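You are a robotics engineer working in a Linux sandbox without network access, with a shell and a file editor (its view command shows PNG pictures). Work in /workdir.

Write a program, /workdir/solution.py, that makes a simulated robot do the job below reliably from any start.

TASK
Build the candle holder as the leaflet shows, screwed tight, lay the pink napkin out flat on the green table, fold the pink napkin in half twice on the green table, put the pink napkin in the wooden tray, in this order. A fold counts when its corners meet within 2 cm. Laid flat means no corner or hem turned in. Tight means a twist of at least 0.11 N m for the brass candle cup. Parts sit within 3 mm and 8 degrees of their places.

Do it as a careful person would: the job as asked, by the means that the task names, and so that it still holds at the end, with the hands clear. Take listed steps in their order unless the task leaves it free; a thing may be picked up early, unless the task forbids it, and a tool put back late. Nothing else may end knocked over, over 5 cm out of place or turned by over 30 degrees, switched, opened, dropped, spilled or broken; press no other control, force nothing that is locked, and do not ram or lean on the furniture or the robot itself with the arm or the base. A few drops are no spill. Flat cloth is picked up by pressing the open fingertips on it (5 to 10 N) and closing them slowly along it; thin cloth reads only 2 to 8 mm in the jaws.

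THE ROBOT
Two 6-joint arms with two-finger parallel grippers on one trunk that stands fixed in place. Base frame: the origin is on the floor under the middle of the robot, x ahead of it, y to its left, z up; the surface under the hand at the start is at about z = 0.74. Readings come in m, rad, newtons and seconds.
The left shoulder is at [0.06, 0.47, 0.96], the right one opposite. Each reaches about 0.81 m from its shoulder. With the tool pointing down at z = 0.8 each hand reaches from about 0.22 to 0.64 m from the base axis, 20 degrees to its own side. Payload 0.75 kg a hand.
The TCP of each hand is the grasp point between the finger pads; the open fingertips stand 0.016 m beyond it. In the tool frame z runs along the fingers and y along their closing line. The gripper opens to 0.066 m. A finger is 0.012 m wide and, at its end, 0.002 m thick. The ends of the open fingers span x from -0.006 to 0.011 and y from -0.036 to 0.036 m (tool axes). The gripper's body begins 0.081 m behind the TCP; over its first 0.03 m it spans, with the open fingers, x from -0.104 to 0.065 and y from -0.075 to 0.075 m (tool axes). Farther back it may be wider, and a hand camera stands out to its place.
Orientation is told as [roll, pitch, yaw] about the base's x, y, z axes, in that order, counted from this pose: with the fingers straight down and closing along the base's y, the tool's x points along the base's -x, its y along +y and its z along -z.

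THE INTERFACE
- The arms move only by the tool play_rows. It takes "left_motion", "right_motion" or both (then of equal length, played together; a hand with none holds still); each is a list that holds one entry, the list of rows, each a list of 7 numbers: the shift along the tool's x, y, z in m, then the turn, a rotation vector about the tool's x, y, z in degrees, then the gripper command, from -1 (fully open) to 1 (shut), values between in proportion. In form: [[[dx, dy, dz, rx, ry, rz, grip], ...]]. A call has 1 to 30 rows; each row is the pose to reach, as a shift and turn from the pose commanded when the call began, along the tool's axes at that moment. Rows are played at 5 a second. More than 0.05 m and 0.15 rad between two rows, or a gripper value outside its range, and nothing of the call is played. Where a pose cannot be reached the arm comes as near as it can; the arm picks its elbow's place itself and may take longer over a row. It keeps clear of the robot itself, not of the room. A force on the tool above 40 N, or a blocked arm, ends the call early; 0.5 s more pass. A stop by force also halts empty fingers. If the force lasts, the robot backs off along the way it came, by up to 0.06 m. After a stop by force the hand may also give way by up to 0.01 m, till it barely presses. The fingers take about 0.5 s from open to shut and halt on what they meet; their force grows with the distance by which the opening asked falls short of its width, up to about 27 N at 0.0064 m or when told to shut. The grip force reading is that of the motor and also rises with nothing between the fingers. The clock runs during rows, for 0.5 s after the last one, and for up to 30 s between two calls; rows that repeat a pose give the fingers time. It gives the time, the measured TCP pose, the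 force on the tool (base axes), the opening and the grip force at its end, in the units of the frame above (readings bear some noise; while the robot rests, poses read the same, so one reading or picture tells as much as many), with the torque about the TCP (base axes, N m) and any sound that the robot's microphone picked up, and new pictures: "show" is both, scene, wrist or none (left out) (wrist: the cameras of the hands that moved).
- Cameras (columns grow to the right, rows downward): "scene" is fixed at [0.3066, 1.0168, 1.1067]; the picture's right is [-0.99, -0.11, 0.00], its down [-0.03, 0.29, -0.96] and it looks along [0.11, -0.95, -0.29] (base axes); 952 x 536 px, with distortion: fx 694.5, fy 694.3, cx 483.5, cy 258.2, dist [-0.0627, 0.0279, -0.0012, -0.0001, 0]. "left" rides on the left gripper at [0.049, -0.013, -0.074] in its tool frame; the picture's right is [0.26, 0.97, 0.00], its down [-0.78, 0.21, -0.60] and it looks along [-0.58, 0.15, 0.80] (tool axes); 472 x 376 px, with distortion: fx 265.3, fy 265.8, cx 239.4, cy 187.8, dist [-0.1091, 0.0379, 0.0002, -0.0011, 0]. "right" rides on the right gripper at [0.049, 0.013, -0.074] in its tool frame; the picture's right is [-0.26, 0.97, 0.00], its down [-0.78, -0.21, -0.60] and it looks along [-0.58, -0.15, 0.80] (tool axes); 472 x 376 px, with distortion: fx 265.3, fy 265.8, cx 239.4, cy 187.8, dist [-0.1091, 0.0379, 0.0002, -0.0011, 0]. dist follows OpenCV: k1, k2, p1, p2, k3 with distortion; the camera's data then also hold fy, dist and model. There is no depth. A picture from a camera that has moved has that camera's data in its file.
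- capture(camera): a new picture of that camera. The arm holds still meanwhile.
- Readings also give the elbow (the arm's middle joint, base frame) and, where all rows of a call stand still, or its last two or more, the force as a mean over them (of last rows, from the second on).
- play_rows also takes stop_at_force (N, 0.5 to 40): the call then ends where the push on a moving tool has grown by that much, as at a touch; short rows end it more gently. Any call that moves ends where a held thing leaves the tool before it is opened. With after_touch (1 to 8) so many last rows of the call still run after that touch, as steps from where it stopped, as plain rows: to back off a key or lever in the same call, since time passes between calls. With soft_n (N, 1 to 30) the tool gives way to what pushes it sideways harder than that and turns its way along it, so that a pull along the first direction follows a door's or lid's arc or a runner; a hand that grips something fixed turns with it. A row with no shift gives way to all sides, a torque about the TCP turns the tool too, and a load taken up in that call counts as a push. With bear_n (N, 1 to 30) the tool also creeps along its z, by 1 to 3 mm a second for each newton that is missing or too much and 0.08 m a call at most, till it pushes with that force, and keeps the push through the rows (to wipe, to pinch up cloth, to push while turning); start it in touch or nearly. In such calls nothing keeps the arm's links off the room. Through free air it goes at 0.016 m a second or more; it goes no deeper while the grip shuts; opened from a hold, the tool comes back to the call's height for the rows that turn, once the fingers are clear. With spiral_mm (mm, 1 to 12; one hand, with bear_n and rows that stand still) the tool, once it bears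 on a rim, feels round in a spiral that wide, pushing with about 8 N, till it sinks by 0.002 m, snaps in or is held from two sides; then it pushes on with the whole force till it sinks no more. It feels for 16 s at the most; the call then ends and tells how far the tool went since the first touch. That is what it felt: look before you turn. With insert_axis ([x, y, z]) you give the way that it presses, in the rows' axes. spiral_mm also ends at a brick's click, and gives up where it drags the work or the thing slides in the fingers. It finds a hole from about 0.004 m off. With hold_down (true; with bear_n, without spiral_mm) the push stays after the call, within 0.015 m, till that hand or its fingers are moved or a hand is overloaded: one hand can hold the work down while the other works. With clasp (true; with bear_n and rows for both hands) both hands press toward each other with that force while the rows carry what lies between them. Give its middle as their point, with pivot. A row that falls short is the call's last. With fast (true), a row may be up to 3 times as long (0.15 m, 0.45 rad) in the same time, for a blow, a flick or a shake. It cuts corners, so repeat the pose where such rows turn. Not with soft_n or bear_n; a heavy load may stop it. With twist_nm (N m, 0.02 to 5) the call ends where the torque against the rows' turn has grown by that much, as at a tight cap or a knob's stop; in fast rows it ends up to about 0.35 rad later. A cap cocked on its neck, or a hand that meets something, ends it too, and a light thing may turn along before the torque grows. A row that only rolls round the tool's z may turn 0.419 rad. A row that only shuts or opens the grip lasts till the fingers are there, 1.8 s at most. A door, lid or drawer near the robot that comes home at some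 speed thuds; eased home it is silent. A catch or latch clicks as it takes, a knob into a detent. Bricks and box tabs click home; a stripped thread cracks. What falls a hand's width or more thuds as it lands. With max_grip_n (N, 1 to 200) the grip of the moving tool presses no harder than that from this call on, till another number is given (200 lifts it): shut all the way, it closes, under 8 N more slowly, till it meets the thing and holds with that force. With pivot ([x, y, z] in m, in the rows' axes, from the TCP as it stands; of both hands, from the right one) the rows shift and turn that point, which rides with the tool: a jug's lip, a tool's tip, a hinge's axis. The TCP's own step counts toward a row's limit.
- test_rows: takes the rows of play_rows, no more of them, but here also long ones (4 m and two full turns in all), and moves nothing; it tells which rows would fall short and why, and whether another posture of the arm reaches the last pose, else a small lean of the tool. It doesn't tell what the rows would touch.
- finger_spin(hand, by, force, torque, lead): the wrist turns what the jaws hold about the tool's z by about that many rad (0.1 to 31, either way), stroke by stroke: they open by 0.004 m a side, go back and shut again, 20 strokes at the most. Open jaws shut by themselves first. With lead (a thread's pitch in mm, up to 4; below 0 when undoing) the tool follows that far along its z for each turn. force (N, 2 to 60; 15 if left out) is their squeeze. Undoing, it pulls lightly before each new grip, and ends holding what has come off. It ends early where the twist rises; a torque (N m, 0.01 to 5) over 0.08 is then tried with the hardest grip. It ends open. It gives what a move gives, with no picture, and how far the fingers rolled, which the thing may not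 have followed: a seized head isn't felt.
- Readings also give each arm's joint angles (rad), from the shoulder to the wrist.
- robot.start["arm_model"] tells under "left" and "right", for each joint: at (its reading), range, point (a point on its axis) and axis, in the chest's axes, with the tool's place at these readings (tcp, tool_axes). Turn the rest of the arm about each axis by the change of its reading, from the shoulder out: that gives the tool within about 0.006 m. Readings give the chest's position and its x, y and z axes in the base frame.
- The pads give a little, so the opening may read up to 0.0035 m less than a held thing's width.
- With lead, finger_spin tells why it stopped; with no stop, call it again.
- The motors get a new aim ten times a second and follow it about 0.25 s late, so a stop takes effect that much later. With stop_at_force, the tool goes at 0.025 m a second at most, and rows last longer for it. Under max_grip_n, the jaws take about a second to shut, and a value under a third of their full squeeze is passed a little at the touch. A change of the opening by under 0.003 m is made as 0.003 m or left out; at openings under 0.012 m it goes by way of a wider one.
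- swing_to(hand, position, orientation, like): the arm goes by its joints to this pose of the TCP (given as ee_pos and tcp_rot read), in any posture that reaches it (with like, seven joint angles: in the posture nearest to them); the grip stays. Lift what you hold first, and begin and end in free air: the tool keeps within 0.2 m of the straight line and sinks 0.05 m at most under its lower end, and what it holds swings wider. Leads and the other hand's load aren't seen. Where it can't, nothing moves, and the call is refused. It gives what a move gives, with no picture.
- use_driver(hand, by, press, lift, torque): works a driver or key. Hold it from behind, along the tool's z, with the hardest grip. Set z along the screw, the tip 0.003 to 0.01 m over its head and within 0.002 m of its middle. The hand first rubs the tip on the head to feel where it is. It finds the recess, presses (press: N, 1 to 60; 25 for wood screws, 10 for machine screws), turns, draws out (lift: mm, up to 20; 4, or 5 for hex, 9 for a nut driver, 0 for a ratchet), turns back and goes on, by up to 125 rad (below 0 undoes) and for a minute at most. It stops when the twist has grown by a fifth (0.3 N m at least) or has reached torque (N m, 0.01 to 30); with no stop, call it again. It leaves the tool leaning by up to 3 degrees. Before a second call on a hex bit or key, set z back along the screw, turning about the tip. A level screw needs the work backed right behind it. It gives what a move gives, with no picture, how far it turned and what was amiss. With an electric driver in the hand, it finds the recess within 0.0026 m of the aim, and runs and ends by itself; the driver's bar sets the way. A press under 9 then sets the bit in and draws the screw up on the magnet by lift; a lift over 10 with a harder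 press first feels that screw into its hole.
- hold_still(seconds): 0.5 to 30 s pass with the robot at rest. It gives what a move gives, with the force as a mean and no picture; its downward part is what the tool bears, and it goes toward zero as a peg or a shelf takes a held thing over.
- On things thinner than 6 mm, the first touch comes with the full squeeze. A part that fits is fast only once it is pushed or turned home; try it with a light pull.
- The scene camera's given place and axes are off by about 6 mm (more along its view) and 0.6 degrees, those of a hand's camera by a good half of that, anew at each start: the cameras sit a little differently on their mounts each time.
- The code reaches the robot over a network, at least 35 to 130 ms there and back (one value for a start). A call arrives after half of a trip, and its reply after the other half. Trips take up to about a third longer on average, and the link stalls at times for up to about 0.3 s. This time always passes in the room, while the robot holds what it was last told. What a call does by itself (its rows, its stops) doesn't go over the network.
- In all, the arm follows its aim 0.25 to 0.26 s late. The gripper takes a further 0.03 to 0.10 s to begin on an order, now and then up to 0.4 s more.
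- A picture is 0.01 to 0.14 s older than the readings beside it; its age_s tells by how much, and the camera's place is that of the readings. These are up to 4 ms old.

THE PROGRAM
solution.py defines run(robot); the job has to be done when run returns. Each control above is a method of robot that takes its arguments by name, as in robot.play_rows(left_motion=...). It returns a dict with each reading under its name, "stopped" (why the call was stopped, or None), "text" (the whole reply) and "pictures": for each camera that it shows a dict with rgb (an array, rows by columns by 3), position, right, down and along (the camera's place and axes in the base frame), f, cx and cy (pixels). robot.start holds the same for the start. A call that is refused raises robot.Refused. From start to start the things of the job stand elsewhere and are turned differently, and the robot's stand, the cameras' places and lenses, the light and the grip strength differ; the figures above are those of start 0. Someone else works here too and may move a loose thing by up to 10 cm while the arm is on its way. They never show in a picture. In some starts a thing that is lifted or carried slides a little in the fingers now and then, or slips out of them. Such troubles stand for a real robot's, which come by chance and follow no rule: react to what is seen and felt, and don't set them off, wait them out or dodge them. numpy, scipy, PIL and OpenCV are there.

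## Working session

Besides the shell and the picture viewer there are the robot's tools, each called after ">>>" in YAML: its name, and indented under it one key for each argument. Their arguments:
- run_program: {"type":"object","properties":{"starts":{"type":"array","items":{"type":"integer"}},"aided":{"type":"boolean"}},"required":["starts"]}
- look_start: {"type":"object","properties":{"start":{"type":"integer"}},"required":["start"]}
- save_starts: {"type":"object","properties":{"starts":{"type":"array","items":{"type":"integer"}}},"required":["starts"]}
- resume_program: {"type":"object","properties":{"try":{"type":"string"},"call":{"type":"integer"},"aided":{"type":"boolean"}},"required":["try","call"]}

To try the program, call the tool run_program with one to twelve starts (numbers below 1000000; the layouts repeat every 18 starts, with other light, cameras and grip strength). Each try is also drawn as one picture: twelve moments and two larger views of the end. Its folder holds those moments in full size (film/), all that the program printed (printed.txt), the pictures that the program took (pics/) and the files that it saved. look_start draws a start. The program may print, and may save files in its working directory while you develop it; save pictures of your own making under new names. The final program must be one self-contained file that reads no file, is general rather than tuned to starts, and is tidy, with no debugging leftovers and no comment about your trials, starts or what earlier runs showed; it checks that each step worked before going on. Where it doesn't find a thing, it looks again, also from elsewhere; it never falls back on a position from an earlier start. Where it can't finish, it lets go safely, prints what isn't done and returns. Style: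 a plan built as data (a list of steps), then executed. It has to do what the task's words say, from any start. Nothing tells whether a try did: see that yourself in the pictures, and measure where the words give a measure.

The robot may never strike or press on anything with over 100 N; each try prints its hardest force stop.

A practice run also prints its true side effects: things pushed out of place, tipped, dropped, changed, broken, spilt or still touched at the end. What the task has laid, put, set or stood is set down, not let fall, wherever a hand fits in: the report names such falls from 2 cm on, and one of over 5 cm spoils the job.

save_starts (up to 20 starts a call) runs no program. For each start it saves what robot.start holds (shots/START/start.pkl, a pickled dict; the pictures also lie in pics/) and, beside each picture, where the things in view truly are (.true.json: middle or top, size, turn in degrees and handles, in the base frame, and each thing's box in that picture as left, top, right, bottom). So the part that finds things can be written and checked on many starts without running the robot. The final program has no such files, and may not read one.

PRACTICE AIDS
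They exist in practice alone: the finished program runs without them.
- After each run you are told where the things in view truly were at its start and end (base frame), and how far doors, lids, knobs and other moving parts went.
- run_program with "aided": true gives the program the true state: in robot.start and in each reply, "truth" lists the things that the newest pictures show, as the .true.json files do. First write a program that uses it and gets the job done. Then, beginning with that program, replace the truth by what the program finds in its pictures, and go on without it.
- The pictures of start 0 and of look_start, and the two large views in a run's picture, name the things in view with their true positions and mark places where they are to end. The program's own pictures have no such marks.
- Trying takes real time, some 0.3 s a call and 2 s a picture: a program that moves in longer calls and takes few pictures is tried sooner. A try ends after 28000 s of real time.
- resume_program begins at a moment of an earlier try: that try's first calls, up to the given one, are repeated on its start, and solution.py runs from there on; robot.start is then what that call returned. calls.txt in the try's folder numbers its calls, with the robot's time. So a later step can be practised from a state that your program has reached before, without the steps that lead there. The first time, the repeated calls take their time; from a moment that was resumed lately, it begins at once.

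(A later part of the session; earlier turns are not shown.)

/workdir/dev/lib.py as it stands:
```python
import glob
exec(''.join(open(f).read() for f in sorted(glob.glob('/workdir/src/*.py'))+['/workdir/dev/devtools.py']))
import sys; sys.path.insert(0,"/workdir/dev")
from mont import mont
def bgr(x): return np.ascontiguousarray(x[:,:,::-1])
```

```bash
cd /workdir && cat dev/cl.py dev/x7.py dev/x8.py dev/x5.py
```

```text
SKIP_CAL=True
def look(body,centre,tag=''):
    body.travel({a:(at((max(centre[0]-0.16,0.22),centre[1]+0.24*a.side),0.28),attitude(-1.2*a.side,-0.15)) for a in body.arms},grip=-1)
    views=[body.view(a) for a in body.arms]
    n=Napkin(views,centre); t=body.robot.truth['pink napkin']
    cv2.imwrite(f'nap{body.robot.n:03d}.png',draw_napkin(n,t)); say('LOOK',tag,body.robot.n,round(n.area/SIDE**2,3),t['lies_open'],t['top_z'],t['own_corners'],[round(float(c.score),2) for c in n.corners[:4]])
    return n
def tips(tip,rot): return tip-TIP*rot[:,2]+0.003*rot[:,0]*-1, rot
def flat_pose(arm,xy,yaw,h=0.001):
    for lean in (0,0.1,-0.1,0.2,-0.2,0.3,-0.3,0.4,-0.4,0.5,-0.5,0.6,-0.6,0.7,0.8):
        p=tips(at(xy,h),attitude(yaw,lean))
        if arm.reaches(*p) and arm.reaches(*raised(p,0.04)): return p
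    say('!!! unreachable',arm.name,xy,yaw)
def pinch(body,ps,gap,force=7,step=0.005):
    body.move({a:[raised(p,0.06),raised(p,0.02)] for a,p in ps.items()},grip=grip_for(gap))
    body.move({a:[raised(p,0.006)] for a,p in ps.items()},speed=0.04)
    body.follow({a:[raised(p,0.003),p,p,p,p] for a,p in ps.items()},press=[0,0,force/2,force,force])
    f={a:a.force[2] for a in ps}; t0={a:a.tip for a in ps}
    body.still(ps,[grip_for(x) for x in np.r_[np.arange(gap-step,0.012,-step),0,0]])
    for a,p in ps.items(): aim=p[0]+TIP*p[1][:,2]; say('PINCH',a.name,'F',f[a],a.force[2],'w',a.width,'off',t0[a]-aim,a.tip-aim)
def lift(body,arms,h,**kw): body.move({a:[raised(a.pose,h)] for a in arms},**kw)
def drag(body,ps,shift,force=4,grip=1):
    body.move({a:[raised(p,0.06),raised(p,0.02)] for a,p in ps.items()},grip=grip)
    body.move({a:[raised(p,0.006)] for a,p in ps.items()},speed=0.04)
    body.follow({a:[raised(p,0.003),p,p,p] for a,p in ps.items()},press=[0,0,force/2,force])
    t0={a:a.tip for a in ps}
    body.move({a:[(p[0]+np.r_[shift[a],0],p[1])] for a,p in ps.items()},speed=0.04,press=force)
    for a,p in ps.items(): say('DRAG',a.name,a.force,a.tip-t0[a],shift[a])
    lift(body,ps,0.06,speed=0.1)
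def path(*ps): return {arm:[p[arm] for p in ps] for arm in ps[0]}
def setup(robot):
    robot=Recorder(robot); body=Body(robot); dev_cal(robot,body); body.view()
    t=[t for t in pickle.load(open(f'/workdir/dev/tables.pkl','rb'))][int(dev_key(robot))%18]
    return robot,body,t[0]-0.33,t[1]
def near_corner(n,xy): return min(n.corners,key=lambda c:norm(c.xy-np.array(xy)[:2]))
def tilt(rot,angle,axis=(0,1,0)): return turn(-np.array(axis,float)*angle)@rot
def corner_pinch(arm,c,gap,inset=0.015):
    yaw=heading(c.inward)+math.pi/2
    yaw=yaw if abs(wrap(yaw-arm.bearing(c.xy)))<math.pi/2 else yaw+math.pi
    return flat_pose(arm,c.xy+c.inward*(inset+gap/2),yaw)
def two_corners(body,n,far=True):
    t=body.robot.truth['pink napkin']['own_corners']; t=sorted(t); t=t[2:] if far else t[:2]
    return [near_corner(n,c) for c in sorted(t,key=lambda c:-c[1])]
def spread(body,ps,way,gap=0.05,more=0.025,force=4):
    """ps: upright poses on the table"""
    body.move({a:[p] for a,p in ps.items()},speed=0.05); body.follow({a:[p,p] for a,p in ps.items()},press=[force/2,force])
    w=np.r_[np.arange(0.014,gap,0.009),gap]; sh=np.r_[w/2+0.004,gap/2+more/2,gap/2+more]; w=np.r_[w,gap,gap]
    t0={a:a.tip for a in ps}
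    body.follow({a:[(p[0]+np.r_[way,0]*s,p[1]) for s in sh] for a,p in ps.items()},grip=[grip_for(x) for x in w],press=force)
    for a in ps: say('DRAG spread',a.name,a.force,a.tip-t0[a],a.width)
    lift(body,ps,0.07,speed=0.1)
def quad(n):
    """four best spread corners of the outline"""
    box=cv2.boxPoints(cv2.minAreaRect(n.rim.astype(np.float32)))
    c=np.array([n.rim[np.linalg.norm(n.rim-b,axis=1).argmin()] for b in box]); c=c[np.argsort(c[:,0])]
    near,far=c[:2][np.argsort(-c[:2,1])],c[2:][np.argsort(-c[2:,1])]
    return near[0],near[1],far[0],far[1]
def drag_pose(arm,xy,shift,yaw):
    far=xy+shift if shift[0]>0 else xy
    return tips(at(xy,0.001),arm.reaching(at(far+[0.01,0]),attitude(yaw))[1])
def pair(body,centre,angle,sep,h,tl=0.0,inward=0.0,free=True,flip=False):
    """angle: heading of the normal (0: hands side by side, left at +y); tl: tips tilted along the normal"""
    n=toward(angle); s=across(n); out={}
    for a in body.arms:
        rot=tilt(attitude(heading(s*a.side),-inward) if flip else attitude(heading(-s*a.side),inward),tl,np.r_[s,0]); tip=at(np.array(centre)+s*a.side*sep/2,h)
        p=a.reaching(tip,rot) if free else (tip-TIP*rot[:,2],rot)
        if p is None or not a.reaches(*p): say('!!! pair',a.name,tip); p=(tip-TIP*rot[:,2],rot)
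        out[a]=(p[0]-0.003*p[1][:,0],p[1])
    return out
def rect(n):
    (cx,cy),(w,h),ang=cv2.minAreaRect(n.rim.astype(np.float32)*1000); u=toward(math.radians(ang))
    if w<h: w,h,u=h,w,across(u)
    return np.array([cx,cy])/1000,u,w/1000,h/1000
def corners(body): body.view(); t=body.robot.truth['pink napkin']; return t['own_corners']
def hem(body,n,far):
    a,b=two_corners(body,n,far); t=body.robot.truth['pink napkin']['own_corners']
    if not os.path.exists('.link'):
        x=0.54 if far else 0.27; return np.array([x,-0.035]),np.array([0,1.0]),0.32
    tt=sorted(t); tt=tt[2:] if far else tt[:2]; tt=[np.array(c[:2]) for c in sorted(tt,key=lambda c:-c[1])]
    pa,pb=[c.xy if norm(c.xy-q)<0.012 else q for c,q in zip((a,b),tt)]
    return (pa+pb)/2,unit(pa-pb),norm(pa-pb)
def along(body,mid,s,span,h,slack=0.0):
    """both hands on a line along s, closing along it"""
    return {a:Station(at(mid+s*a.side*span/2,h),heading(s),0,slack) for a in body.arms}
def planned(st):
    cost,ps=plan_hands(st)
    if ps is None:
        for k,s in enumerate(st): say('!!! station',k,[(a.name,s[a].tip,[len(s[a].choices(a,f,())[0]) for f in (1,-1)]) for a in s])
        raise Failed('no plan')
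    return ps
def approach(body,ps,wide=0.03):
    body.travel({a:(p[0]+[0,wide*a.side,0.09],p[1]) for a,p in ps.items()})
def stretch(body,tipsLR,pull,force=4):
    st=[{a:Station(at(tipsLR[a]+pull[a]*k,0.001),math.pi/2,0,0.3) for a in body.arms} for k in (0,1)]
    ps=planned(st); approach(body,ps[0])
    body.move({a:[raised(p,0.02)] for a,p in ps[0].items()},grip=1)
    body.move({a:[raised(p,0.006)] for a,p in ps[0].items()},speed=0.04)
    body.follow({a:[raised(p,0.003),p,p,p] for a,p in ps[0].items()},press=[0,0,force/2,force])
    t0={a:a.tip for a in body.arms}
    body.move(legs(ps[1:]),speed=0.05,press=force)
    for a in body.arms: say('DRAG',a.name,a.force,a.tip-t0[a],pull[a])
    lift(body,body.arms,0.06,speed=0.1)
def true_quad(body):
    t=[np.array(c[:2]) for c in sorted(body.robot.truth['pink napkin']['own_corners'])]
    return sorted(t[:2],key=lambda c:-c[1])+sorted(t[2:],key=lambda c:-c[1])
def pull(body,froms,tos,force=2):
    st=[{a:Station(at(p[a],0.001),math.pi/2,0,0.3) for a in body.arms} for p in (froms,tos)]
    ps=planned(st); approach(body,ps[0])
    body.move({a:[raised(p,0.02)] for a,p in ps[0].items()},grip=1)
    body.move({a:[raised(p,0.006)] for a,p in ps[0].items()},speed=0.04)
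    body.follow({a:[raised(p,0.002),p,p] for a,p in ps[0].items()},press=[0,force/2,force])
    for k in range(3):
        body.move(legs(ps[1:]),speed=0.06,press=force)
        miss=[ps[1][a][0]-a.pos for a in body.arms]; say('DRAG',k,miss,[round(a.force[2]) for a in body.arms])
        if max(norm(m[:2]) for m in miss)<0.004: break
    lift(body,body.arms,0.06,speed=0.1)
def square_up(body,centre,k,angle=0):
    nl,nr,fl,fr=true_quad(body); L,R=body.arms; x=toward(angle)*0.16; y=across(x)
    (a,ta),(b,tb)=((fl,centre+x+y),(nr,centre-x-y)) if k==0 else ((nl,centre-x+y),(fr,centre+x-y))
    d=unit(a-b); e=unit(ta-tb)
    pull(body,{L:a-d*0.016,R:b+d*0.016},{L:ta-e*0.014,R:tb+e*0.014})
def fold(body,c,a0,sep,e,a1,tl,slack):
    A=lambda *a:abreast(body,*a); nn=toward(a1)
    st=[A(c,a0,sep,0.001),A(c,a0,sep,0.18,0,0.9),A(e+nn*0.14,a1,sep,0.175,0,0.9),A(e+nn*0.08,a1,sep,0.125,tl/2,0.9),A(e,a1,sep,0.015,tl,slack)]
    ps=planned(st)
    approach(body,ps[0],0.08)
    pinch(body,ps[0],0.045)
    body.move(legs(ps[1:-3]),speed=0.12,grip=1,rest=3); say("W",body.left.width,body.right.width,corners(body))
    body.move(legs(ps[3:]),speed=0.12)
    body.still(body.arms,[0.4,0]); body.move({a:[(a.pos+np.r_[-nn*0.015,0.07],a.rot)] for a in body.arms},speed=0.1)
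    body.travel({a:(a.pos+[0,0.08*a.side,0.04],a.rot) for a in body.arms})
def variant():
    f='/workdir/dev/variant.txt'; k=int(open(f).read())
    if os.path.exists('.link'): open(f,'w').write(str(k+1))
    return k
def pinch2(body,ps,gap,force,end,rise=0.0,step=0.005):
    body.move({a:[raised(p,0.02)] for a,p in ps.items()},grip=grip_for(gap))
    body.move({a:[raised(p,0.006)] for a,p in ps.items()},speed=0.04)
    body.follow({a:[raised(p,0.003),p,p,p] for a,p in ps.items()},press=[0,0,force/2,force])
    f={a:a.force[2] for a in ps}; t0={a:a.tip for a in ps}
    w=np.r_[np.arange(gap-step,0.012,-step),0,0]; s=np.linspace(0,1,len(w))
    body.follow({a:[raised(p,rise*k) for k in s] for a,p in ps.items()},grip=[grip_for(x) for x in w],press=force+(end-force)*s)
    for a,p in ps.items(): aim=p[0]+TIP*p[1][:,2]; say('PINCH',a.name,'F',f[a],a.force[2],'w',a.width,'off',t0[a]-aim,a.tip-aim)
def pinch3(body,ps,gap=0.066,force=9,step=0.005):
    body.move({a:[raised(p,0.02)] for a,p in ps.items()},grip=grip_for(gap))
    body.move({a:[raised(p,0.006)] for a,p in ps.items()},speed=0.04)
    w=np.r_[gap,gap,gap,gap,np.arange(gap-step,0.012,-step),0]; n=len(w)
    body.follow({a:[raised(p,0.003)]+[p]*(n-1) for a,p in ps.items()},grip=[grip_for(x) for x in w],press=[0,0,force/2]+[force]*(n-3))
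    w0={a:a.width for a in ps}
    body.follow({a:[p,p,p,raised(p,0.002)] for a,p in ps.items()},grip=1,press=[force/2,force/4,0,0])
    for a,p in ps.items(): aim=p[0]+TIP*p[1][:,2]; say('PINCH',a.name,'w',w0[a],a.width,'off',a.tip-aim)
def fold3(body,c,a0,sep,e,a1,tl,slack,gap=0.066,force=10,run=0.13,tail=0.08):
    A=lambda *a:abreast(body,*a); nn=toward(a1); hang=0.16-gap/2+0.002
    st=[A(c,a0,sep,0.001),A(c,a0,sep,hang+0.04,0,0.9),A(e+nn*(run+tail),a1,sep,hang+0.03,0,0.9),A(e+nn*(run+tail-0.01),a1,sep,hang+0.012,0,0.9),A(e+nn*tail,a1,sep,hang-0.035,tl/2,0.9),A(e,a1,sep,0.012,tl,slack)]
    ps=planned(st)
    approach(body,ps[0],0.08)
    pinch3(body,ps[0],gap,force)
    body.move(legs(ps[1:-3]),speed=0.12,grip=1,rest=3); say("W",body.left.width,body.right.width,corners(body))
    body.move(legs(ps[-3:-1]),speed=0.12); say('W',corners(body),[a.width for a in body.arms])
    body.move(legs(ps[-1:]),speed=0.12); say('W',corners(body),[a.width for a in body.arms])
    body.still(body.arms,[0.4,0],max_grip_n=200); body.move({a:[(a.pos+np.r_[-nn*0.015,0.07],a.rot)] for a in body.arms},speed=0.1)
    body.travel({a:(a.pos+[0,0.08*a.side,0.04],a.rot) for a in body.arms})
def pinch3(body,ps,gap=0.066,force=10,step=0.005,watch=True):
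    ps=dict(ps)
    body.move({a:[raised(p,0.02)] for a,p in ps.items()},grip=grip_for(gap))
    body.move({a:[raised(p,0.007)] for a,p in ps.items()},speed=0.04)
    body.follow({a:[raised(p,0.003),p,p,p] for a,p in ps.items()},press=[0,0,force/2,force])
    for k in range(4):
        off={}
        for a,p in ps.items():
            ax=unit(np.cross(p[1][:,1],UP)); T=a.torque@ax; say('PINCH level',a.name,round(T,2),round(math.degrees(math.asin(a.rot[2,1])),2),a.force)
            if abs(T)>0.2:
                sw=turn(ax*np.clip(T,-0.45,0.45)*0.015); tip=p[0]+TIP*p[1][:,2]; ps[a]=off[a]=(tip+sw@(p[0]-tip),sw@p[1])
        if not off or k==3: break
        body.follow({a:[p] for a,p in off.items()},press=force)
    if watch: say('W before',corners(body))
    body.still(ps,[grip_for(x) for x in np.r_[np.arange(gap-step,0.012,-step),0]])
    w0={a:a.width for a in ps}
    if watch: say('W closed',corners(body))
    body.follow({a:[p,p,p,raised(p,0.002)] for a,p in ps.items()},grip=1,press=[force/2,force/4,0,0])
    for a,p in ps.items(): aim=p[0]+TIP*p[1][:,2]; say('PINCH',a.name,'w',w0[a],a.width,'off',a.tip-aim)
    if watch:
        say('W relief',corners(body)); body.move({a:[raised(p,0.02)] for a,p in ps.items()},speed=0.05); say('W up',corners(body),[a.width for a in ps])
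        for a in ps: body.view(a)
def pinch3(body,ps,gap=0.066,force=10,step=0.005,watch=True,stop=0.026,rise=0.007,soft=200):
    ps=dict(ps)
    body.move({a:[raised(p,0.02)] for a,p in ps.items()},grip=grip_for(gap))
    body.move({a:[raised(p,0.007)] for a,p in ps.items()},speed=0.04)
    body.follow({a:[raised(p,0.003),p,p,p] for a,p in ps.items()},press=[0,0,force/2,force])
    for k in range(2):
        off={}
        for a,p in ps.items():
            ax=unit(np.cross(p[1][:,1],UP)); T=a.torque@ax; say('PINCH level',a.name,round(T,2),round(math.degrees(math.asin(a.rot[2,1])),2),a.force)
            if abs(T)>0.35:
                sw=turn(ax*np.clip(T,-0.45,0.45)*0.008); tip=p[0]+TIP*p[1][:,2]; ps[a]=off[a]=(tip+sw@(p[0]-tip),sw@p[1])
        if not off or k==1: break
        body.follow({a:[p] for a,p in off.items()},press=force)
    if body.still(ps,[grip_for(x) for x in np.r_[np.arange(gap-step,stop+0.002,-step),stop]]):
        body.follow({a:[p,p] for a,p in ps.items()},grip=grip_for(stop),press=force/2)
    w0={a:a.width for a in ps}
    if watch: say('W closed',corners(body))
    body.follow({a:[p,raised(p,rise/2),raised(p,rise),raised(p,rise)] for a,p in ps.items()},press=[force/3,0,0,0])
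    if watch: say('W risen',corners(body),[round(a.tip[2]-TABLE_Z,4) for a in ps])
    body.still(ps,[1,1],max_grip_n=soft)
    for a,p in ps.items(): aim=p[0]+TIP*p[1][:,2]; say('PINCH',a.name,'w',w0[a],a.width,'off',a.tip-aim)
    if watch:
        say('W shut',corners(body)); body.move({a:[raised(p,rise+0.02)] for a,p in ps.items()},speed=0.05); say('W up',corners(body),[a.width for a in ps])
def fold3(body,c,a0,sep,e,a1,tl,slack,gap=0.066,force=10,run=0.13,tail=0.08,hang=0.145,**kw):
    A=lambda *a:abreast(body,*a); nn=toward(a1)
    st=[A(c,a0,sep,0.001),A(c,a0,sep,hang+0.03,0,0.9),A((c+e+nn*(run+tail))/2,(a0+a1)/2,sep,hang+0.03,0,0.9),A(e+nn*(run+tail),a1,sep,hang+0.025,0,0.9),A(e+nn*(run+tail-0.01),a1,sep,hang+0.01,0,0.9),A(e+nn*tail,a1,sep,hang-0.04,tl/2,0.9),A(e,a1,sep,0.012,tl,slack)]
    ps=planned(st); say('W tilt',[round(math.asin(-p[1][:2,2]@nn),2) for p in ps[-1].values()])
    approach(body,ps[0],0.08)
    pinch3(body,ps[0],gap,force,**kw)
    body.move(legs(ps[1:-3]),speed=0.12,grip=1,rest=3); say("W",body.left.width,body.right.width,corners(body))
    body.move(legs(ps[-3:-1]),speed=0.12); say('W',corners(body),[a.width for a in body.arms])
    body.move(legs(ps[-1:]),speed=0.12); say('W',corners(body),[a.width for a in body.arms])
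    body.still(body.arms,[0.4,0],max_grip_n=200); body.move({a:[(a.pos+np.r_[-nn*0.015,0.07],a.rot)] for a in body.arms},speed=0.1)
    body.travel({a:(a.pos+[0,0.08*a.side,0.04],a.rot) for a in body.arms})
def planned(st,obstacles=()):
    cost,ps=plan_hands(st,obstacles)
    if ps is None:
        arms=list(st[0])
        for flips in itertools.product((1,-1),repeat=len(arms)):
            picks=[cheapest_apart([s[a].choices(a,f,obstacles) for a,f in zip(arms,flips)]) for s in st]
            say('!!! flips',flips,[[round(a.wrist(*p)[5],1) for a,p in zip(arms,k[1])] if k else None for k in picks])
        raise Failed('no plan')
    return ps
def pass_along(body,n,far,gap,y0,xs,xe,inset=0.008):
    mid,s,w=hem(body,n,far); out=-across(s)*(1 if far else -1); Y=np.array([0,1.0]); X=np.array([1.0,0])*(1 if far else -1)
    span=w-2*inset-gap; held=SIDE-2*inset-2*gap-0.004; end=np.array([xe,y0]); start=np.array([xs,y0])
    A=lambda *a:along(body,*a); H=0.26
    st=[A(mid-out*0.01,s,span,0.001),A(mid-out*0.02,s,held,0.06,0.45),A((mid+start)/2,Y,held,0.27,0.6),A(start,Y,held,H+0.06,0.6),
        A(start,Y,held,H+0.02,0.3),A(start+X*0.08,Y,held,H,0.3),A(start+X*0.16,Y,held,H-0.025,0.3),A((start+X*0.16+end)/2,Y,held,0.13,0.3),A(end,Y,held,0.02,0.0),A(end+X*0.003,Y,held-0.026,0.001),A(end+X*0.04,Y,held+gap+0.03,0.001)]
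    ps=planned(st)
    for a in body.arms:
        ridge=ps[0][a][1].T@np.r_[-out,0]
        for k in (4,5,6):
            ln=0.31-0.032*(1+(ps[k][a][1]@ridge)[2]); ps[k][a]=raised(ps[k][a],ln-H); say('W len',a.name,k,round(ln,3))
    approach(body,ps[0]); pinch(body,ps[0],gap)
    body.move(legs(ps[1:2]),speed=0.1,grip=1); say('W',body.left.width,body.right.width)
    body.move(legs(ps[2:5]),speed=0.15,rest=4); say('W hang',corners(body))
    body.move(legs(ps[5:7]),speed=0.12); say('W touch',corners(body))
    body.move(legs(ps[7:9]),speed=0.15); body.view(body.left); say('W',corners(body))
    body.move(legs(ps[9:10]),speed=0.05); body.follow({a:[p,p] for a,p in ps[9].items()},press=[1,2]); body.view(body.left)
    ws=np.linspace(0.014,0.05,6); t0={a:a.tip for a in body.arms}
    body.follow({a:[between(ps[9][a],ps[10][a],k/8) for k in range(1,9)] for a in body.arms},grip=[grip_for(x) for x in [*ws,0.05,0.05]],press=2); body.view(body.left)
    say('DRAG spread',[(a.tip-t0[a],a.force[2],a.tip[2]) for a in body.arms])
    lift(body,body.arms,0.07,speed=0.1)
def run(robot):
    robot,body,front,y0=setup(robot); L,R=body.arms; y0-=0.045; centre=np.array([0.45,y0])
    n=look(body,centre,'begin')
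    pass_along(body,n,True,0.035,y0,0.235,0.575); n=look(body,centre,'far')
def run(robot):
    robot,body,front,y0=setup(robot); L,R=body.arms
    c,u,sep=np.array([0.40,-0.034]),unit([0.2708,0.9626]),0.128
    fold3(body,c,heading(u),sep,c-u*0.11,heading(u),0.5,0.9,hang=0.14,stop=0.018,rise=0.010,soft=2,tail=0.10)
    n=look(body,c,'fold2'); body.view()
def run(robot):
    robot,body,front,y0=setup(robot); L,R=body.arms; y0-=0.035
    P=lambda *a,**k: pair(body,*a,**k)
    sep=0.28; xe=0.29
    body.move(path(P((0.45,y0),0,sep,0.31),P((xe+0.27,y0),0,sep,0.31)),speed=0.15,rest=2,grip=1)
    body.move(path(*[P((xe+0.27-0.27*s,y0),0,sep,0.29-0.265*s) for s in (0.1,0.25,0.5,0.75,1)]),speed=0.15)
    body.still(body.arms,[0,-0.5]); lift(body,body.arms,0.08)
    centre=np.array([0.42,y0]); n=look(body,centre,'pass1')
    a,b=two_corners(body,n); s=unit(a.xy-b.xy); nn=-across(s); sep=norm(a.xy-b.xy)-0.032
    pinch(body,P((a.xy+b.xy)/2-nn*0.096,heading(nn),sep,0.001,free=False),0.045)
    lift(body,body.arms,0.05,speed=0.1,grip=1); x0=front+0.03
    body.move(path(P((0.36,y0),0,sep,0.24),P((x0+0.01,y0),0,sep,0.235)),speed=0.12,rest=3); say('W',L.width,R.width,corners(body))
    body.move(path(P((x0+0.03,y0),0,sep,0.21),P((x0+0.10,y0),0,sep,0.15),P((x0+0.19,y0),0,sep,0.10)),speed=0.12,rest=1); say('W',corners(body))
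    body.move(path(P((x0+0.165,y0),0,sep,0.07),P((x0+0.11,y0),0,sep,0.02)),speed=0.1); say('W',corners(body))
    body.still(body.arms,[0.4,0]); lift(body,body.arms,0.08)
    n=look(body,centre,'pass2')
    for k in range(2):
        if n.area/SIDE**2>0.975: break
        nl,nr,fl,fr=quad(n); s=unit(nl-nr); way=-across(s); gl=nl+way*(SIDE+0.015)-fl; gr=nr+way*(SIDE+0.015)-fr
        gl=way*(gl@way); gr=way*(gr@way)
        drag(body,{L:drag_pose(L,fl-way*0.013-s*0.02,gl,-1.0),R:drag_pose(R,fr-way*0.013+s*0.02,gr,1.0)},{L:gl,R:gr},force=3)
        n=look(body,centre,'polish')
    nl,nr,fl,fr=quad(n); s=unit(nl+fl-nr-fr); nn=-across(s); c=(nl+nr+fl+fr)/4; sep=norm(nl+fl-nr-fr)/2-0.032
    if not os.path.exists('.link'): sep=0.288
    phi=math.radians(-15); c1=np.array([0.435,-0.045])
    fold(body,c,heading(nn),sep,c1-toward(phi)*0.08,phi,0.5,0.0)
    n=look(body,c1,'fold1'); c,u,w,h=rect(n); u=u*np.sign(u[1]); say('W rect',c,u,w,h); sep=h-0.032
    if not os.path.exists('.link'): c,u,sep=c1,across(toward(phi)),0.128
    fold(body,c,heading(u),sep,c-u*0.08,heading(u),0.4,0.9)
    n=look(body,c1,'fold2'); body.view()
def fold(body,c,a0,sep,e,a1,tl,slack):
    A=lambda *a:abreast(body,*a); nn=toward(a1)
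    st=[A(c,a0,sep,0.001),A(c,a0,sep,0.18,0,0.9),A(e+nn*0.12,a1,sep,0.175,0,0.9),A(e+nn*0.06,a1,sep,0.08,tl/2,0.9),A(e,a1,sep,0.015,tl,slack)]
    cost,ps=plan_hands(st); say('W plan',cost)
    if ps is None: raise Failed('no plan')
    approach(body,ps[0])
    pinch(body,ps[0],0.045)
    body.move(legs([{a:raised(p,0.03) for a,p in ps[0].items()}]+ps[1:3]),speed=0.12,grip=1,rest=3); say('W',body.left.width,body.right.width,corners(body))
    body.move(legs(ps[3:]),speed=0.12)
    body.still(body.arms,[0.4,0]); body.move({a:[(a.pos+np.r_[-nn*0.015,0.07],a.rot)] for a in body.arms},speed=0.1)
    body.travel({a:(a.pos+[0,0.08*a.side,0.04],a.rot) for a in body.arms})
def approach(body,ps):
    body.travel({a:(p[0]+[0,0.1*a.side,0.11],p[1]) for a,p in ps.items()})
```

```bash
cd /workdir && cat dev/devtools.py dev/y1.py dev/fake.py dev/w.sh dev/x10.py dev/x11.py; sed -n 150,240p src/30_calibration.py
```

```text
# ---- development only ----
import pickle, time, os, sys
np.set_printoptions(precision=4, suppress=True, linewidth=170)
_LOG=open('dev.txt','w') if os.path.exists('.link') else sys.stdout
def say(*a):
    print(*a,file=_LOG,flush=True)
class Recorder:
    def __init__(s,robot):
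        s._r=robot; s.start=robot.start; s.Refused=robot.Refused; s.n=0; s.truth={}; s._t(robot.start)
        s.f=open('log.pkl','wb'); pickle.dump(('start',{},robot.start),s.f); s.t0=time.time(); s.time=robot.start.get('t',0)
    def _t(s,r):
        for t in r.get('truth') or []:
            if 'centre' in t: s.truth[t['name']]=t
    def __getattr__(s,name):
        def call(**kw):
            r=getattr(s._r,name)(**kw); s.n+=1; s._t(r); s.time=r.get('t',s.time)
            r2=dict(r)
            if r.get('pictures'):
                r2['pictures']={c:{**p,'rgb':cv2.imencode('.png',p['rgb'])[1]} for c,p in r['pictures'].items()}
            pickle.dump((name,kw,r2),s.f); s.f.flush()
            if name!='capture':
                hs=[h for h in('left','right') if h+'_motion' in kw or kw.get('hand')==h]
                say(f"  [{s.n}] t={s.time:.1f} rt={time.time()-s.t0:.0f} {name}",{k:v for k,v in kw.items() if 'motion' not in k} or '',*[f"{h[0]}:{len(kw.get(h+'_motion',[[]])[0])} {r[h+'_ee_pos']} F{r[h+'_force']} Tz{r[h+'_torque'][2]} w{r[h+'_width']}" for h in hs if h+'_ee_pos' in r],(r.get('stopped') or '')[:150],*[l for l in r['text'].split('\n') if ':' not in l[:32] and not l.startswith(('stopped','left joints','right joints'))],*[l for l in r['text'].split('\n') if l.startswith('sound')])
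            else: say(f"  [{s.n}] capture {kw['camera']}")
            return r
        return call
def read_log(path):
    out=[]
    with open(path+'/log.pkl','rb') as f:
        while True:
            try: x=pickle.load(f)
            except Exception: break
            if isinstance(x,list): return x
            for p in (x[2].get('pictures') or {}).values():
                if p['rgb'].ndim<3: p['rgb']=cv2.imdecode(p['rgb'],1)
            out.append(x)
    return out
class Replay:
    def __init__(s,start): s.start=start
def logged_views(path):
    L=read_log(path); body=Body(Replay(L[0][2])); V=[]
    for n,(name,kw,r) in enumerate(L):
        if 'left_ee_pos' in r: body.take(r)
        for c,p in (r.get('pictures') or {}).items():
            v=View(p,{'left':body.left,'right':body.right}.get(c)); v.n=n; v.cam=c; v.raw=p; v.truth={t['name']:t for t in r.get('truth') or [] if 'centre' in t}; V.append(v)
    return L,body,V
def dev_key(robot):
    return os.path.basename(os.getcwd()).split('_start')[1].split('_')[0]
def dev_cal(robot, body):
    """calibrate, or load the calibration when resumed"""
    f=f'/workdir/dev/cal/{dev_key(robot)}.pkl'
    if robot.start['t']>0.5 or (os.path.exists(f) and globals().get('SKIP_CAL')):
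        for a,c in zip(body.arms,pickle.load(open(f,'rb'))): a.offsets,a.mount,a.shift,a.table=c
        return
    views,spots,share,unsure=calibrate(body); say('cal',len(spots),share,np.degrees(unsure))
    for a in body.arms: say(np.degrees(a.offsets),a.mount)
    pickle.dump([(a.offsets,a.mount,a.shift,a.table) for a in body.arms],open(f,'wb'))
def load_cal(body,key,V=()):
    for a,c in zip(body.arms,pickle.load(open(f'/workdir/dev/cal/{key}.pkl','rb'))): a.offsets,a.mount,a.shift,a.table=c
    for v in V: v.place()
def map_image(top):
    t=top.tint; g=t[...,2]-(t[...,0]+t[...,1])/3
    im=np.clip(np.exp(np.dstack([g+t[...,1]-0.1,g,g+t[...,0]-0.1]))*150,0,255).astype(np.uint8)*top.known[...,None].astype(np.uint8)
    return np.ascontiguousarray(im[::-1,::-1])
def map_px(top,xy):
    p=(np.asarray(xy)[...,:2]-top.origin)/top.step; n=len(top.xy)
    return np.round(np.stack([n-1-p[...,1],n-1-p[...,0]],-1)).astype(np.int32)
def draw_napkin(nap,truth=None,marks=()):
    top=nap.map; im=map_image(top); P=lambda xy:tuple(int(x) for x in map_px(top,xy))
    cv2.polylines(im,[map_px(top,nap.rim)],True,(255,120,0),1)
    for c in nap.corners:
        for d in (c.first,c.second): cv2.line(im,P(c.xy),P(c.xy+0.02*d),(0,0,0),1)
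        cv2.putText(im,f'{c.score:.2f}',P(c.xy-0.02*c.inward+[0,0.012]),0,0.4,(0,0,160),1)
    if truth:
        for k,c in enumerate(truth['own_corners']): cv2.circle(im,P(c),2,(0,255,255),-1); cv2.putText(im,str(k),P(c),0,0.4,(0,255,255),1)
    for m in marks: cv2.circle(im,P(m),3,(0,200,0),-1)
    return im
TRUE_NAMES={'birch foot':'birch foot','leaf collar':'teal leaf collar','berry ring':'red berry ring','drip dish':'brass drip dish','candle cup':'brass candle cup','candle':'short red candle'}
def true_of(body,part):
    t=body.robot.truth.get(TRUE_NAMES[part.name])
    return np.array(t['centre'])-[0,0,TABLE_Z+part.height/2] if t else np.zeros(3)
def dev_survey(run):
    """views and spots of an earlier try's look round"""
    L,b,V=logged_views('/workdir/runs/'+run); load_cal(b,run.split('start')[1],V)
    vs=[v for v in V if v.arm and 0<v.n<28]
    return vs,adjust(vs,find_tracks(vs),b.arms)[0]
def dev_steps(b,steps):
    try:
        for f in steps:
            for k in range(6):
                try:
                    if k: b.recover()
                    f(); break
                except Again as e: say('W AGAIN',e)
            else: raise Failed('tries')
    except Failed as e: say('W FAILED',e); print('failed',e)
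def run(robot):
    robot=Recorder(robot); body=Body(robot)
    views,spots,share,unsure=calibrate(body)
    pickle.dump([(a.offsets,a.mount,a.shift,a.table) for a in body.arms],open(f'/workdir/dev/cal/{dev_key(robot)}.pkl','wb'))
    room=Room(views,spots); b=Builder(body,room)
    dev_steps(b,(b.set_foot,b.look_at_holder,lambda:b.thread(COLLAR),lambda:b.thread(RING),lambda:b.thread(DISH),b.screw_cup,b.clear_holder,b.stand_candle))
"""Dry run: python3 fake.py RUN  -> runs solution.py's run() on a kinematic robot over a flat picture of that run's table."""
import sys, os, shutil
run=sys.argv[1]; key=run.split('_start')[1]
d=f'/workdir/v/fake_start{key}'; shutil.rmtree(d,ignore_errors=True); os.makedirs(d); os.chdir(d)
if os.environ.get('QUIET'): open('.link','w')
exec(open('/workdir/solution.py').read().replace("def run(robot)","def run_(robot)"))
Lg,B0,V0=logged_views('/workdir/runs/'+run); load_cal(B0,key,V0)
wv=[v for v in V0 if v.arm]
sel=[v for v in wv if str(v.n) in sys.argv[2].split(',')] if len(sys.argv)>2 else wv[-2:]
TOP=Map(sel,(0.45,0.1),0.55); TINT=np.where(TOP.known[...,None],TOP.tint,0).astype(np.float32)
class Fake:
    class Refused(Exception): pass
    def __init__(s):
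        s.start=Lg[0][2]; s.b=Body(Replay(s.start)); load_cal(s.b,key); s.r=dict(s.start); s.t=0
        s.cmd={a:a.chain(a.q+a.sag(a.q))[2:] for a in s.b.arms}; s.v0={a:[v for v in wv if v.cam==a.name][0] for a in s.b.arms}
        s.truth=sel[-1].truth; s.slack={a:np.zeros(6) for a in s.b.arms}; s.qc={a:a.q+a.sag(a.q) for a in s.b.arms}
    def put(s,a,pos,rot,grip):
        qc=a.solve(pos,rot,s.qc[a]); p,r=a.chain(qc)[2:]
        if norm(p-pos)>0.003: print('!!! short',a.name,pos,norm(p-pos))
        if (qc<a.limits[:,0]).any() or (qc>a.limits[:,1]).any(): print('!!! limit',a.name,qc)
        if pos[2]<0.9 and (pos[0]<0.215 or hand_box((pos+UP*0.012,rot)).gap(STAND)<-0.02): print('!!! stand',a.name,pos)
        s.slack[a]=np.clip(s.slack[a]+qc-s.qc[a],-1.2*a.STICK,1.2*a.STICK); s.qc[a]=qc
        q=qc-a.sag(qc)-s.slack[a]; p,r=a.chain(q)[2:]
        low=a.chain(q+a.offsets); low=(low[2]+TIP*low[3][:,2])[2]-TABLE_Z
        if low<0: q=a.solve(p-UP*low,r,q); p,r=a.chain(q)[2:]
        m=r@DOWN.T; j=np.array(s.r[a.name+'_joint angles'],float); j[a.JOINTS]=q
        s.r.update({a.name+'_ee_pos':list(p.round(4)),a.name+'_tcp_rot':[math.atan2(m[2,1],m[2,2]),-math.asin(m[2,0]),math.atan2(m[1,0],m[0,0])],a.name+'_joint angles':list(j),a.name+'_width':round(max((1-grip)/2*OPENING,0.002),4)})
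        a.read(s.r)
    def reply(s,**kw):
        return {**s.r,'t':s.t,'stopped':None,'text':'','pictures':{},'truth':list(s.truth.values()),**kw}
    def play_rows(s,**kw):
        M={a:np.array(kw[a.name+'_motion'][0]) for a in s.b.arms if a.name+'_motion' in kw}; n=len(next(iter(M.values())))
        assert 1<=n<=30 and all(len(m)==n for m in M.values())
        for a,m in M.items():
            dd=np.diff(np.r_[np.zeros((1,7)),m],axis=0)
            if np.linalg.norm(dd[:,:3],axis=1).max()>0.05 or (np.linalg.norm(np.radians(dd[:,3:6]),axis=1).max()>0.15 and np.abs(m[:,:5]).max()>0): print('!!! REFUSED',np.linalg.norm(dd[:,:3],axis=1).max(),np.linalg.norm(np.radians(dd[:,3:6]),axis=1).max())
        c0=dict(s.cmd); worst=9
        for k in range(n):
            for a,m in M.items():
                s.cmd[a]=(c0[a][0]+c0[a][1]@m[k,:3],c0[a][1]@turn(np.radians(m[k,3:6]))); s.put(a,*s.cmd[a],m[k,6])
            worst=min(worst,hand_box(s.b.left.pose).gap(hand_box(s.b.right.pose)))
        if worst<0.005: print('!!! hands gap',worst)
        if 'bear_n' in kw:
            for a,m in M.items():
                s.cmd[a]=(s.cmd[a][0]-UP*min(0.08,a.tip[2]-TABLE_Z+0.008),s.cmd[a][1]); s.put(a,*s.cmd[a],m[-1,6])
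        s.t+=0.5+0.2*n
        return s.reply()
    def hold_still(s,seconds): s.t+=seconds; return s.reply()
    def capture(s,camera):
        p=dict([v for v in V0 if v.cam==camera][0].raw)
        if camera!='scene':
            a=s.b.left if camera=='left' else s.b.right; v=s.v0[a]; tcp,tool=v.joints[2:]; pos,rot=a.chain(a.q)[2:]; T=rot@tool.T
            p['position']=pos+T@(v.told[0]-tcp); p['right'],p['down'],p['along']=(T@v.told[1]).T
            w=View(p,a); g=w.ground(np.stack(np.meshgrid(np.arange(w.size[0]),np.arange(w.size[1])),-1).astype(float))
            px=((g[...,:2]-TOP.origin)/TOP.step).astype(np.float32); t=cv2.remap(TINT,px[...,1],px[...,0],cv2.INTER_LINEAR)+a.table
            gg=t[...,2]-(t[...,0]+t[...,1])/3; im=np.clip(np.exp(np.dstack([gg+t[...,0],gg,gg+t[...,1]]))-4,0,255).astype(np.uint8); im[finger_mask(w,0)]=30; p['rgb']=im
        return s.reply(pictures={camera:p})
run_(Fake())
#!/bin/bash
# usage: w.sh RUN_startS [pattern] [exclude]
grep -hE "${2:-^W |spiral|finger_spin|stopped|sound}" /workdir/runs/$1/dev.txt | grep -vE "${3:-zzzz}" | sed 's/np.float64//g; s/  */ /g; s/\b0\.0/.0/g; s/the commanded pose is now the measured one//; s/the left tool went since the first touch/went/' | cut -c1-${W:-230}
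def run(robot):
    robot,body,front,y0=setup(robot); L,R=body.arms; v=variant(); A=R
    s=unit([0.2708,0.9626]); out=-across(s); xy=np.array([0.479,-0.0545])-out*0.016
    P=lambda t:planned([{A:Station(at(xy,0.001),heading(s),math.radians(t))}])[0][A]
    body.travel({A:raised(P(0),0.04)},grip=-1); body.go(A,raised(P(0),0.006),speed=0.05)
    if v==0:
        for t in (-2,-1,-0.5,0,0.5,1,2):
            p=P(t); body.follow({A:[raised(p,0.006),raised(p,0.003),p,p,p]},press=[0,0,4,9,9])
            say('W tilt',t,round(math.degrees(math.asin(A.rot[2,1]*np.sign(A.rot[:2,1]@s))),2),round((A.tip[2]-TABLE_Z)*1000,2),A.force,A.torque)
            body.follow({A:[p,raised(p,0.006)]})
    force=[9,14][v]; p=P(0); body.follow({A:[raised(p,0.003),p,p,p]},press=[0,force/2,force,force]); c0=np.array(corners(body))[:,:2]
    for w in (0.056,0.046,0.036,0.026,0.016,0.0):
        body.still([A],[grip_for(w+0.005),grip_for(w)]); c=np.array(corners(body))[:,:2]
        say('W close',w,A.width,'top',((c-c0)@s*1000)[[0,1]].round(),'low',((c-c0)@s*1000)[[3,2]].round(),((A.tip-at(xy))*1000).round(1))
    body.view(A); body.follow({A:[p,p,p,raised(p,0.002)]},grip=1,press=[force/2,force/4,0,0]); c=np.array(corners(body))[:,:2]
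    say('W relief',A.width,'top',((c-c0)@s*1000)[[0,1]].round(),'low',((c-c0)@s*1000)[[3,2]].round())
    body.go(A,raised(p,0.015),speed=0.05,rest=1); c=np.array(corners(body))[:,:2]; body.view(A)
    say('W lift',A.width,'top',((c-c0)@s*1000)[[0,1]].round(),'low',((c-c0)@s*1000)[[3,2]].round())
def run(robot):
    robot,body,front,y0=setup(robot); L,R=body.arms; v=variant()
    u=unit([0.2708,0.9626]); a=-across(u); c=np.array(corners(body))[:,:2]; say('W',c@u,c@a)
    if not os.path.exists('.link'): c=np.array([[0.469,-0.03],[0.476,-0.043],[0.47,-0.015],[0.465,-0.007]])
    far=(c@a).min()-0.03; end=(c@u).max(); apex=(c[:2]@u).mean()-0.16
    S=lambda e,p:{L:Station(at(far*a+(e+0.012)*u,0),heading(a)),R:Station(at(far*a+(p-0.012)*u,0),heading(a))}
    ps=planned([S(end+0.012,apex-0.012),S(end-0.012,apex+0.002),S(end-0.024,apex+0.002),S(end-0.036,apex+0.002)])
    approach(body,ps[0]); body.move({h:[raised(p,0.02)] for h,p in ps[0].items()},grip=grip_for(0.035)); body.move({h:[raised(p,0.006)] for h,p in ps[0].items()},speed=0.04)
    body.follow({h:[raised(p,0.002),p,p] for h,p in ps[0].items()},press=[0,0.5,1])
    for k in (1,2,3):
        body.move(legs(ps[k:k+1]),speed=0.03,press=1); c=np.array(corners(body)); say('W',c[:,:2]@u,c[:,:2]@a,c[:,2],[(h.tip[:2]@u,round(h.tip[2],4),h.force[2]) for h in body.arms])
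    body.move({h:[(p[0]+np.r_[u*0.01*h.side,0.03],p[1]),raised(p,0.08)] for h,p in ps[3].items()},speed=0.08)
    look(body,np.array([0.4,-0.034]),'end'); c=np.array(corners(body)); say('W',c[:,:2]@u,c[:,:2]@a,c[:,2])
    expected = np.r_[np.concatenate([np.r_[np.zeros(6), arm.mount[:3], np.zeros(3)] for arm in arms]), np.zeros(6 * count)]
    x, weight = expected.copy(), np.ones(len(rays))

    def summed(values, index, size):
        total = np.zeros((size, *values.shape[1:]))
        np.add.at(total, index, values)
        return total

    for step in range(14):
        places, turns, slope = np.zeros((count, 3)), np.zeros((count, 3, 3)), np.zeros((count, 6, len(x)))
        for i, view in enumerate(views):
            pos, rot = view.placed(*x[own[i]].reshape(2, 6))
            axes, points, tcp, tool = view.joints
            hinges = np.r_[points, np.tile(tcp + TIP * tool[:, 2], (3, 1))]
            twists = np.c_[np.cross(np.r_[axes, tool.T], pos - hinges), np.r_[axes, tool.T]].T
            places[i], turns[i] = pos + x[play[i]][:3], turn(x[play[i]][3:]) @ rot
            slope[i, :, own[i]] = np.c_[twists[:, :6], np.eye(6, 3) @ tool, twists[:, 6:]]
            slope[i, :, play[i]] = np.eye(6)
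        slope = slope.reshape(6 * count, -1)
        sight = np.einsum("nij,nj->ni", turns[seen_in], rays)
        sideways = np.eye(3) - sight[:, :, None] * sight[:, None, :]
        far = np.ones(len(rays))
        for _ in range(2):
            scaled = sideways * (weight / far ** 2)[:, None, None]
            pull = summed(np.einsum("nij,nj->ni", scaled, places[seen_in]), spot_of, len(tracks))
            spots = np.linalg.solve(summed(scaled, spot_of, len(tracks)) + 1e-7 * np.eye(3), pull[..., None])[..., 0]
            line = spots[spot_of] - places[seen_in]
            far = np.maximum(np.linalg.norm(line, axis=1), 0.05)
        line = line / far[:, None]
        miss = (line - sight) * focal
        error = np.linalg.norm(miss, axis=1)
        weight = 1 / (1 + (error / max(0.5, 8 * 0.6 ** step)) ** 2)
        by_spot = (np.eye(3) - line[:, :, None] * line[:, None, :]) * (focal / far)[:, None, None]
        by_view = np.concatenate([-by_spot, cross_matrices(sight) * focal], 2)
        trust = 4 * weight[:, None, None]
        view_t, spot_t = trust * by_view.transpose(0, 2, 1), trust * by_spot.transpose(0, 2, 1)
        link = np.zeros((count, 6, len(tracks), 3))
        link[seen_in, :, spot_of, :] = view_t @ by_spot
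        give = np.linalg.inv(summed(spot_t @ by_spot, spot_of, len(tracks)) + np.eye(3))
        passed = np.einsum("aitj,tjk->aitk", link, give).reshape(6 * count, -1)
        stiff = -passed @ link.reshape(6 * count, -1).T
        for i, block in enumerate(summed(view_t @ by_view, seen_in, count)):
            stiff[6 * i:6 * i + 6, 6 * i:6 * i + 6] += block
        push = (summed(view_t @ miss[..., None], seen_in, count).ravel()
                - passed @ summed(spot_t @ miss[..., None], spot_of, len(tracks)).ravel())
        stiff = slope.T @ stiff @ slope + np.diag(spread ** -2)
        x = x - np.linalg.solve(stiff, slope.T @ push + (x - expected) / spread ** 2)
    unsure = np.sqrt(np.diag(np.linalg.inv(stiff)))
    for k, arm in enumerate(arms):
        arm.offsets, arm.mount = x[12 * k:12 * k + 12].reshape(2, 6)
    for view in views:
        view.place()
    good = summed((error > 1.0).astype(float), spot_of, len(tracks)) == 0
    return spots[good], float((error < 1.0).mean()), [unsure[12 * k + 1:12 * k + 6].max() for k in range(len(arms))]


# Poses for the first look round: x, y (mirrored for the right hand), height, yaw and lean.
SURVEY = [((0.28, 0.27, 0.30, 0.0, 0.0), (0.28, 0.27, 0.30, -0.2, 0.0)),
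          ((0.30, 0.47, 0.27, -0.5, 0.0), (0.36, 0.42, 0.27, -1.0, 0.0)),
          ((0.46, 0.46, 0.20, -1.2, 0.0), (0.48, 0.33, 0.20, -1.3, 0.0)),
          ((0.45, 0.30, 0.17, -0.3, 0.35), None),
          ((0.42, 0.10, 0.17, 0.7, 0.0), None),
          ((0.40, 0.00, 0.18, -0.5, 0.45), None),
          ((0.33, 0.15, 0.23, -0.7, 0.0), None),
          ((0.32, 0.36, 0.26, 0.1, 0.0), (0.33, 0.12, 0.23, -0.7, 0.0)),
          (None, (0.40, 0.00, 0.18, -0.5, 0.45)),
          (None, (0.40, -0.05, 0.20, -0.9, 0.6)),
          (None, (0.40, 0.10, 0.18, 0.1, 0.0))]


def park_pose(arm):
    return at((0.30, 0.42 * arm.side), 0.27), attitude(-0.2 * arm.side)


def calibrate(body):
    """Look round with both hands and find the errors of their readings. Returns the views and spots."""
    views = []
    for stops in SURVEY:
        goals = {arm: [(at((stop[0], stop[1] * arm.side), stop[2]), attitude(stop[3] * arm.side, stop[4]))]
                 for arm, stop in zip(body.arms, stops) if stop}
        body.move(goals, grip=-1, rest=2)
        views += [body.view(arm) for arm in goals]
    body.move({arm: [park_pose(arm)] for arm in body.arms})
    for arm in body.arms:
        own = [view for view in views if view.arm is arm]
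        arm.mount[:3] = fit_mount(own)
        arm.table = table_colour(own)
    spots, share, unsure = adjust(views, find_tracks(views), body.arms)
    return views, spots, share, unsure
```

```bash
cd /workdir && cat v/lay.txt | cut -c1-260; cat dev/g6.py; ls v | head -100; ls runs
```

```text
0 front 0.225 ty -0.050 tray [0.403, -0.402] -85.0 nap [0.392, -0.111] foot(0.34,0.11) collar(0.31,0.32) ring(0.57,0.22) dish(0.55,0.34) candle(0.52,0.13) cup(0.46,0.31)
1 front 0.275 ty 0.000 tray [0.477, -0.329] -88.0 nap [0.471, -0.018] foot(0.54,0.14) collar(0.35,0.39) ring(0.49,0.28) dish(0.63,0.40) candle(0.41,0.24) cup(0.47,0.42)
2 front 0.225 ty 0.050 tray [0.39, -0.316] -90.0 nap [0.437, 0.021] foot(0.49,0.38) collar(0.33,0.38) ring(0.50,0.16) dish(0.33,0.21) candle(0.58,0.41) cup(0.55,0.52)
3 front 0.275 ty -0.050 tray [0.429, -0.394] -101.0 nap [0.46, -0.018] foot(0.59,0.34) collar(0.45,0.23) ring(0.57,0.09) dish(0.45,0.10) candle(0.45,0.39) cup(0.46,0.33)
4 front 0.225 ty 0.050 tray [0.514, -0.271] -104.0 nap [0.377, 0.057] foot(0.45,0.24) collar(0.33,0.47) ring(0.46,0.46) dish(0.31,0.24) candle(0.47,0.38) cup(0.54,0.20)
5 front 0.275 ty 0.050 tray [0.567, -0.311] -89.0 nap [0.407, 0.047] foot(0.62,0.28) collar(0.50,0.44) ring(0.62,0.47) dish(0.52,0.17) candle(0.35,0.16) cup(0.32,0.27)
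6 front 0.175 ty -0.050 tray [0.431, -0.39] -91.0 nap [0.427, -0.026] foot(0.39,0.25) collar(0.25,0.28) ring(0.47,0.06) dish(0.33,0.10) candle(0.48,0.17) cup(0.44,0.39)
7 front 0.275 ty 0.050 tray [0.449, -0.289] -95.0 nap [0.501, 0.007] foot(0.46,0.23) collar(0.39,0.47) ring(0.58,0.17) dish(0.33,0.19) candle(0.63,0.49) cup(0.42,0.37)
8 front 0.225 ty -0.100 tray [0.446, -0.436] -89.0 nap [0.396, -0.125] foot(0.46,0.06) collar(0.31,0.30) ring(0.56,0.30) dish(0.45,0.27) candle(0.33,0.07) cup(0.35,0.18)
9 front 0.275 ty -0.050 tray [0.56, -0.402] -88.0 nap [0.5, -0.087] foot(0.48,0.28) collar(0.33,0.34) ring(0.48,0.39) dish(0.39,0.07) candle(0.56,0.08) cup(0.60,0.23)
10 front 0.325 ty -0.050 tray [0.567, -0.385] -102.0 nap [0.468, -0.088] foot(0.57,0.32) collar(0.43,0.38) ring(0.44,0.10) dish(0.53,0.15) candle(0.57,0.40) cup(0.70,0.29)
11 front 0.225 ty 0.000 tray [0.422, -0.355] -86.0 nap [0.395, 0.024] foot(0.44,0.36) collar(0.30,0.37) ring(0.38,0.21) dish(0.56,0.25) candle(0.30,0.46) cup(0.57,0.15)
12 front 0.225 ty 0.100 tray [0.467, -0.23] -76.0 nap [0.43, 0.069] foot(0.39,0.40) collar(0.59,0.42) ring(0.55,0.16) dish(0.47,0.51) candle(0.30,0.40) cup(0.48,0.44)
13 front 0.225 ty 0.100 tray [0.528, -0.218] -97.0 nap [0.385, 0.081] foot(0.53,0.53) collar(0.36,0.51) ring(0.47,0.33) dish(0.37,0.30) candle(0.57,0.21) cup(0.60,0.32)
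14 front 0.275 ty 0.050 tray [0.51, -0.269] -86.0 nap [0.505, 0.067] foot(0.43,0.34) collar(0.40,0.50) ring(0.58,0.36) dish(0.40,0.23) candle(0.45,0.15) cup(0.33,0.16)
15 front 0.275 ty 0.050 tray [0.515, -0.295] -88.0 nap [0.522, 0.051] foot(0.54,0.26) collar(0.51,0.47) ring(0.63,0.43) dish(0.43,0.21) candle(0.42,0.31) cup(0.66,0.23)
16 front 0.275 ty -0.050 tray [0.411, -0.364] -94.0 nap [0.468, -0.038] foot(0.48,0.17) collar(0.33,0.22) ring(0.61,0.28) dish(0.66,0.12) candle(0.44,0.37) cup(0.42,0.28)
17 front 0.175 ty 0.000 tray [0.395, -0.352] -88.0 nap [0.349, 0.013] foot(0.33,0.29) collar(0.49,0.33) ring(0.29,0.41) dish(0.23,0.15) candle(0.41,0.17) cup(0.47,0.11)
import sys; sys.path.insert(0,'/workdir/dev')
from lib import *
ims=[];lb=[]
for run in ['006_start%d'%k for k in (1,2,4,6,8,12)]+['036_start%d'%k for k in (0,3,10,16,17)]+['034_start5']:
    if not os.path.exists('runs/'+run): continue
    L,body,V=logged_views('runs/'+run); load_cal(body,run.split('start')[1],V)
    vs=[v for v in V if v.arm and 0<v.n<28]; T={}
    for v in V[::-1]: T.update(v.truth)
    t=T['pink napkin']; vs=[v for v in vs if abs(v.pos[1]-t['centre'][1])>0.05 or True]
    n=Napkin(vs,t['centre'][:2],0.2); ims.append(draw_napkin(n,t)); lb.append(run+' %.2f'%(n.area/SIDE**2))
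cv2.imwrite('v/a.png',mont(ims,4,0.9,lb))
a.png
b.png
c.png
fake_start1
fake_start10
fake_start11
fake_start12
fake_start13
fake_start2
fake_start3
fake_start4
fake_start6
fake_start8
fr.pkl
lay.txt
leaf.png
parts.png
scenes0.png
scenes1.png
scenes2.png
002_start0
003_start15
003_start16
003_start2
003_start6
004_start10
004_start11
004_start13
005_start10
005_start11
005_start13
006_start1
006_start10
006_start11
006_start12
006_start13
006_start2
006_start3
006_start4
006_start6
006_start8
007_start1
007_start11
007_start13
007_start2
007_start3
007_start4
007_start6
007_start8
008_start11
009_start11
010_start11
011_start11
012_start11
013_start11
014_start11
015_start11
016_start11
017_start11
018_start11
019_start11
020_start11
021_start11
022_start11
023_start11
024_start11
025_start11
026_start11
027_start11
028_start11
029_start11
030_start11
031_start11
032_start11
032_start16
032_start2
033_start11
034_start11
035_start11
036_start0
036_start10
036_start16
036_start17
036_start3
037_start0
```

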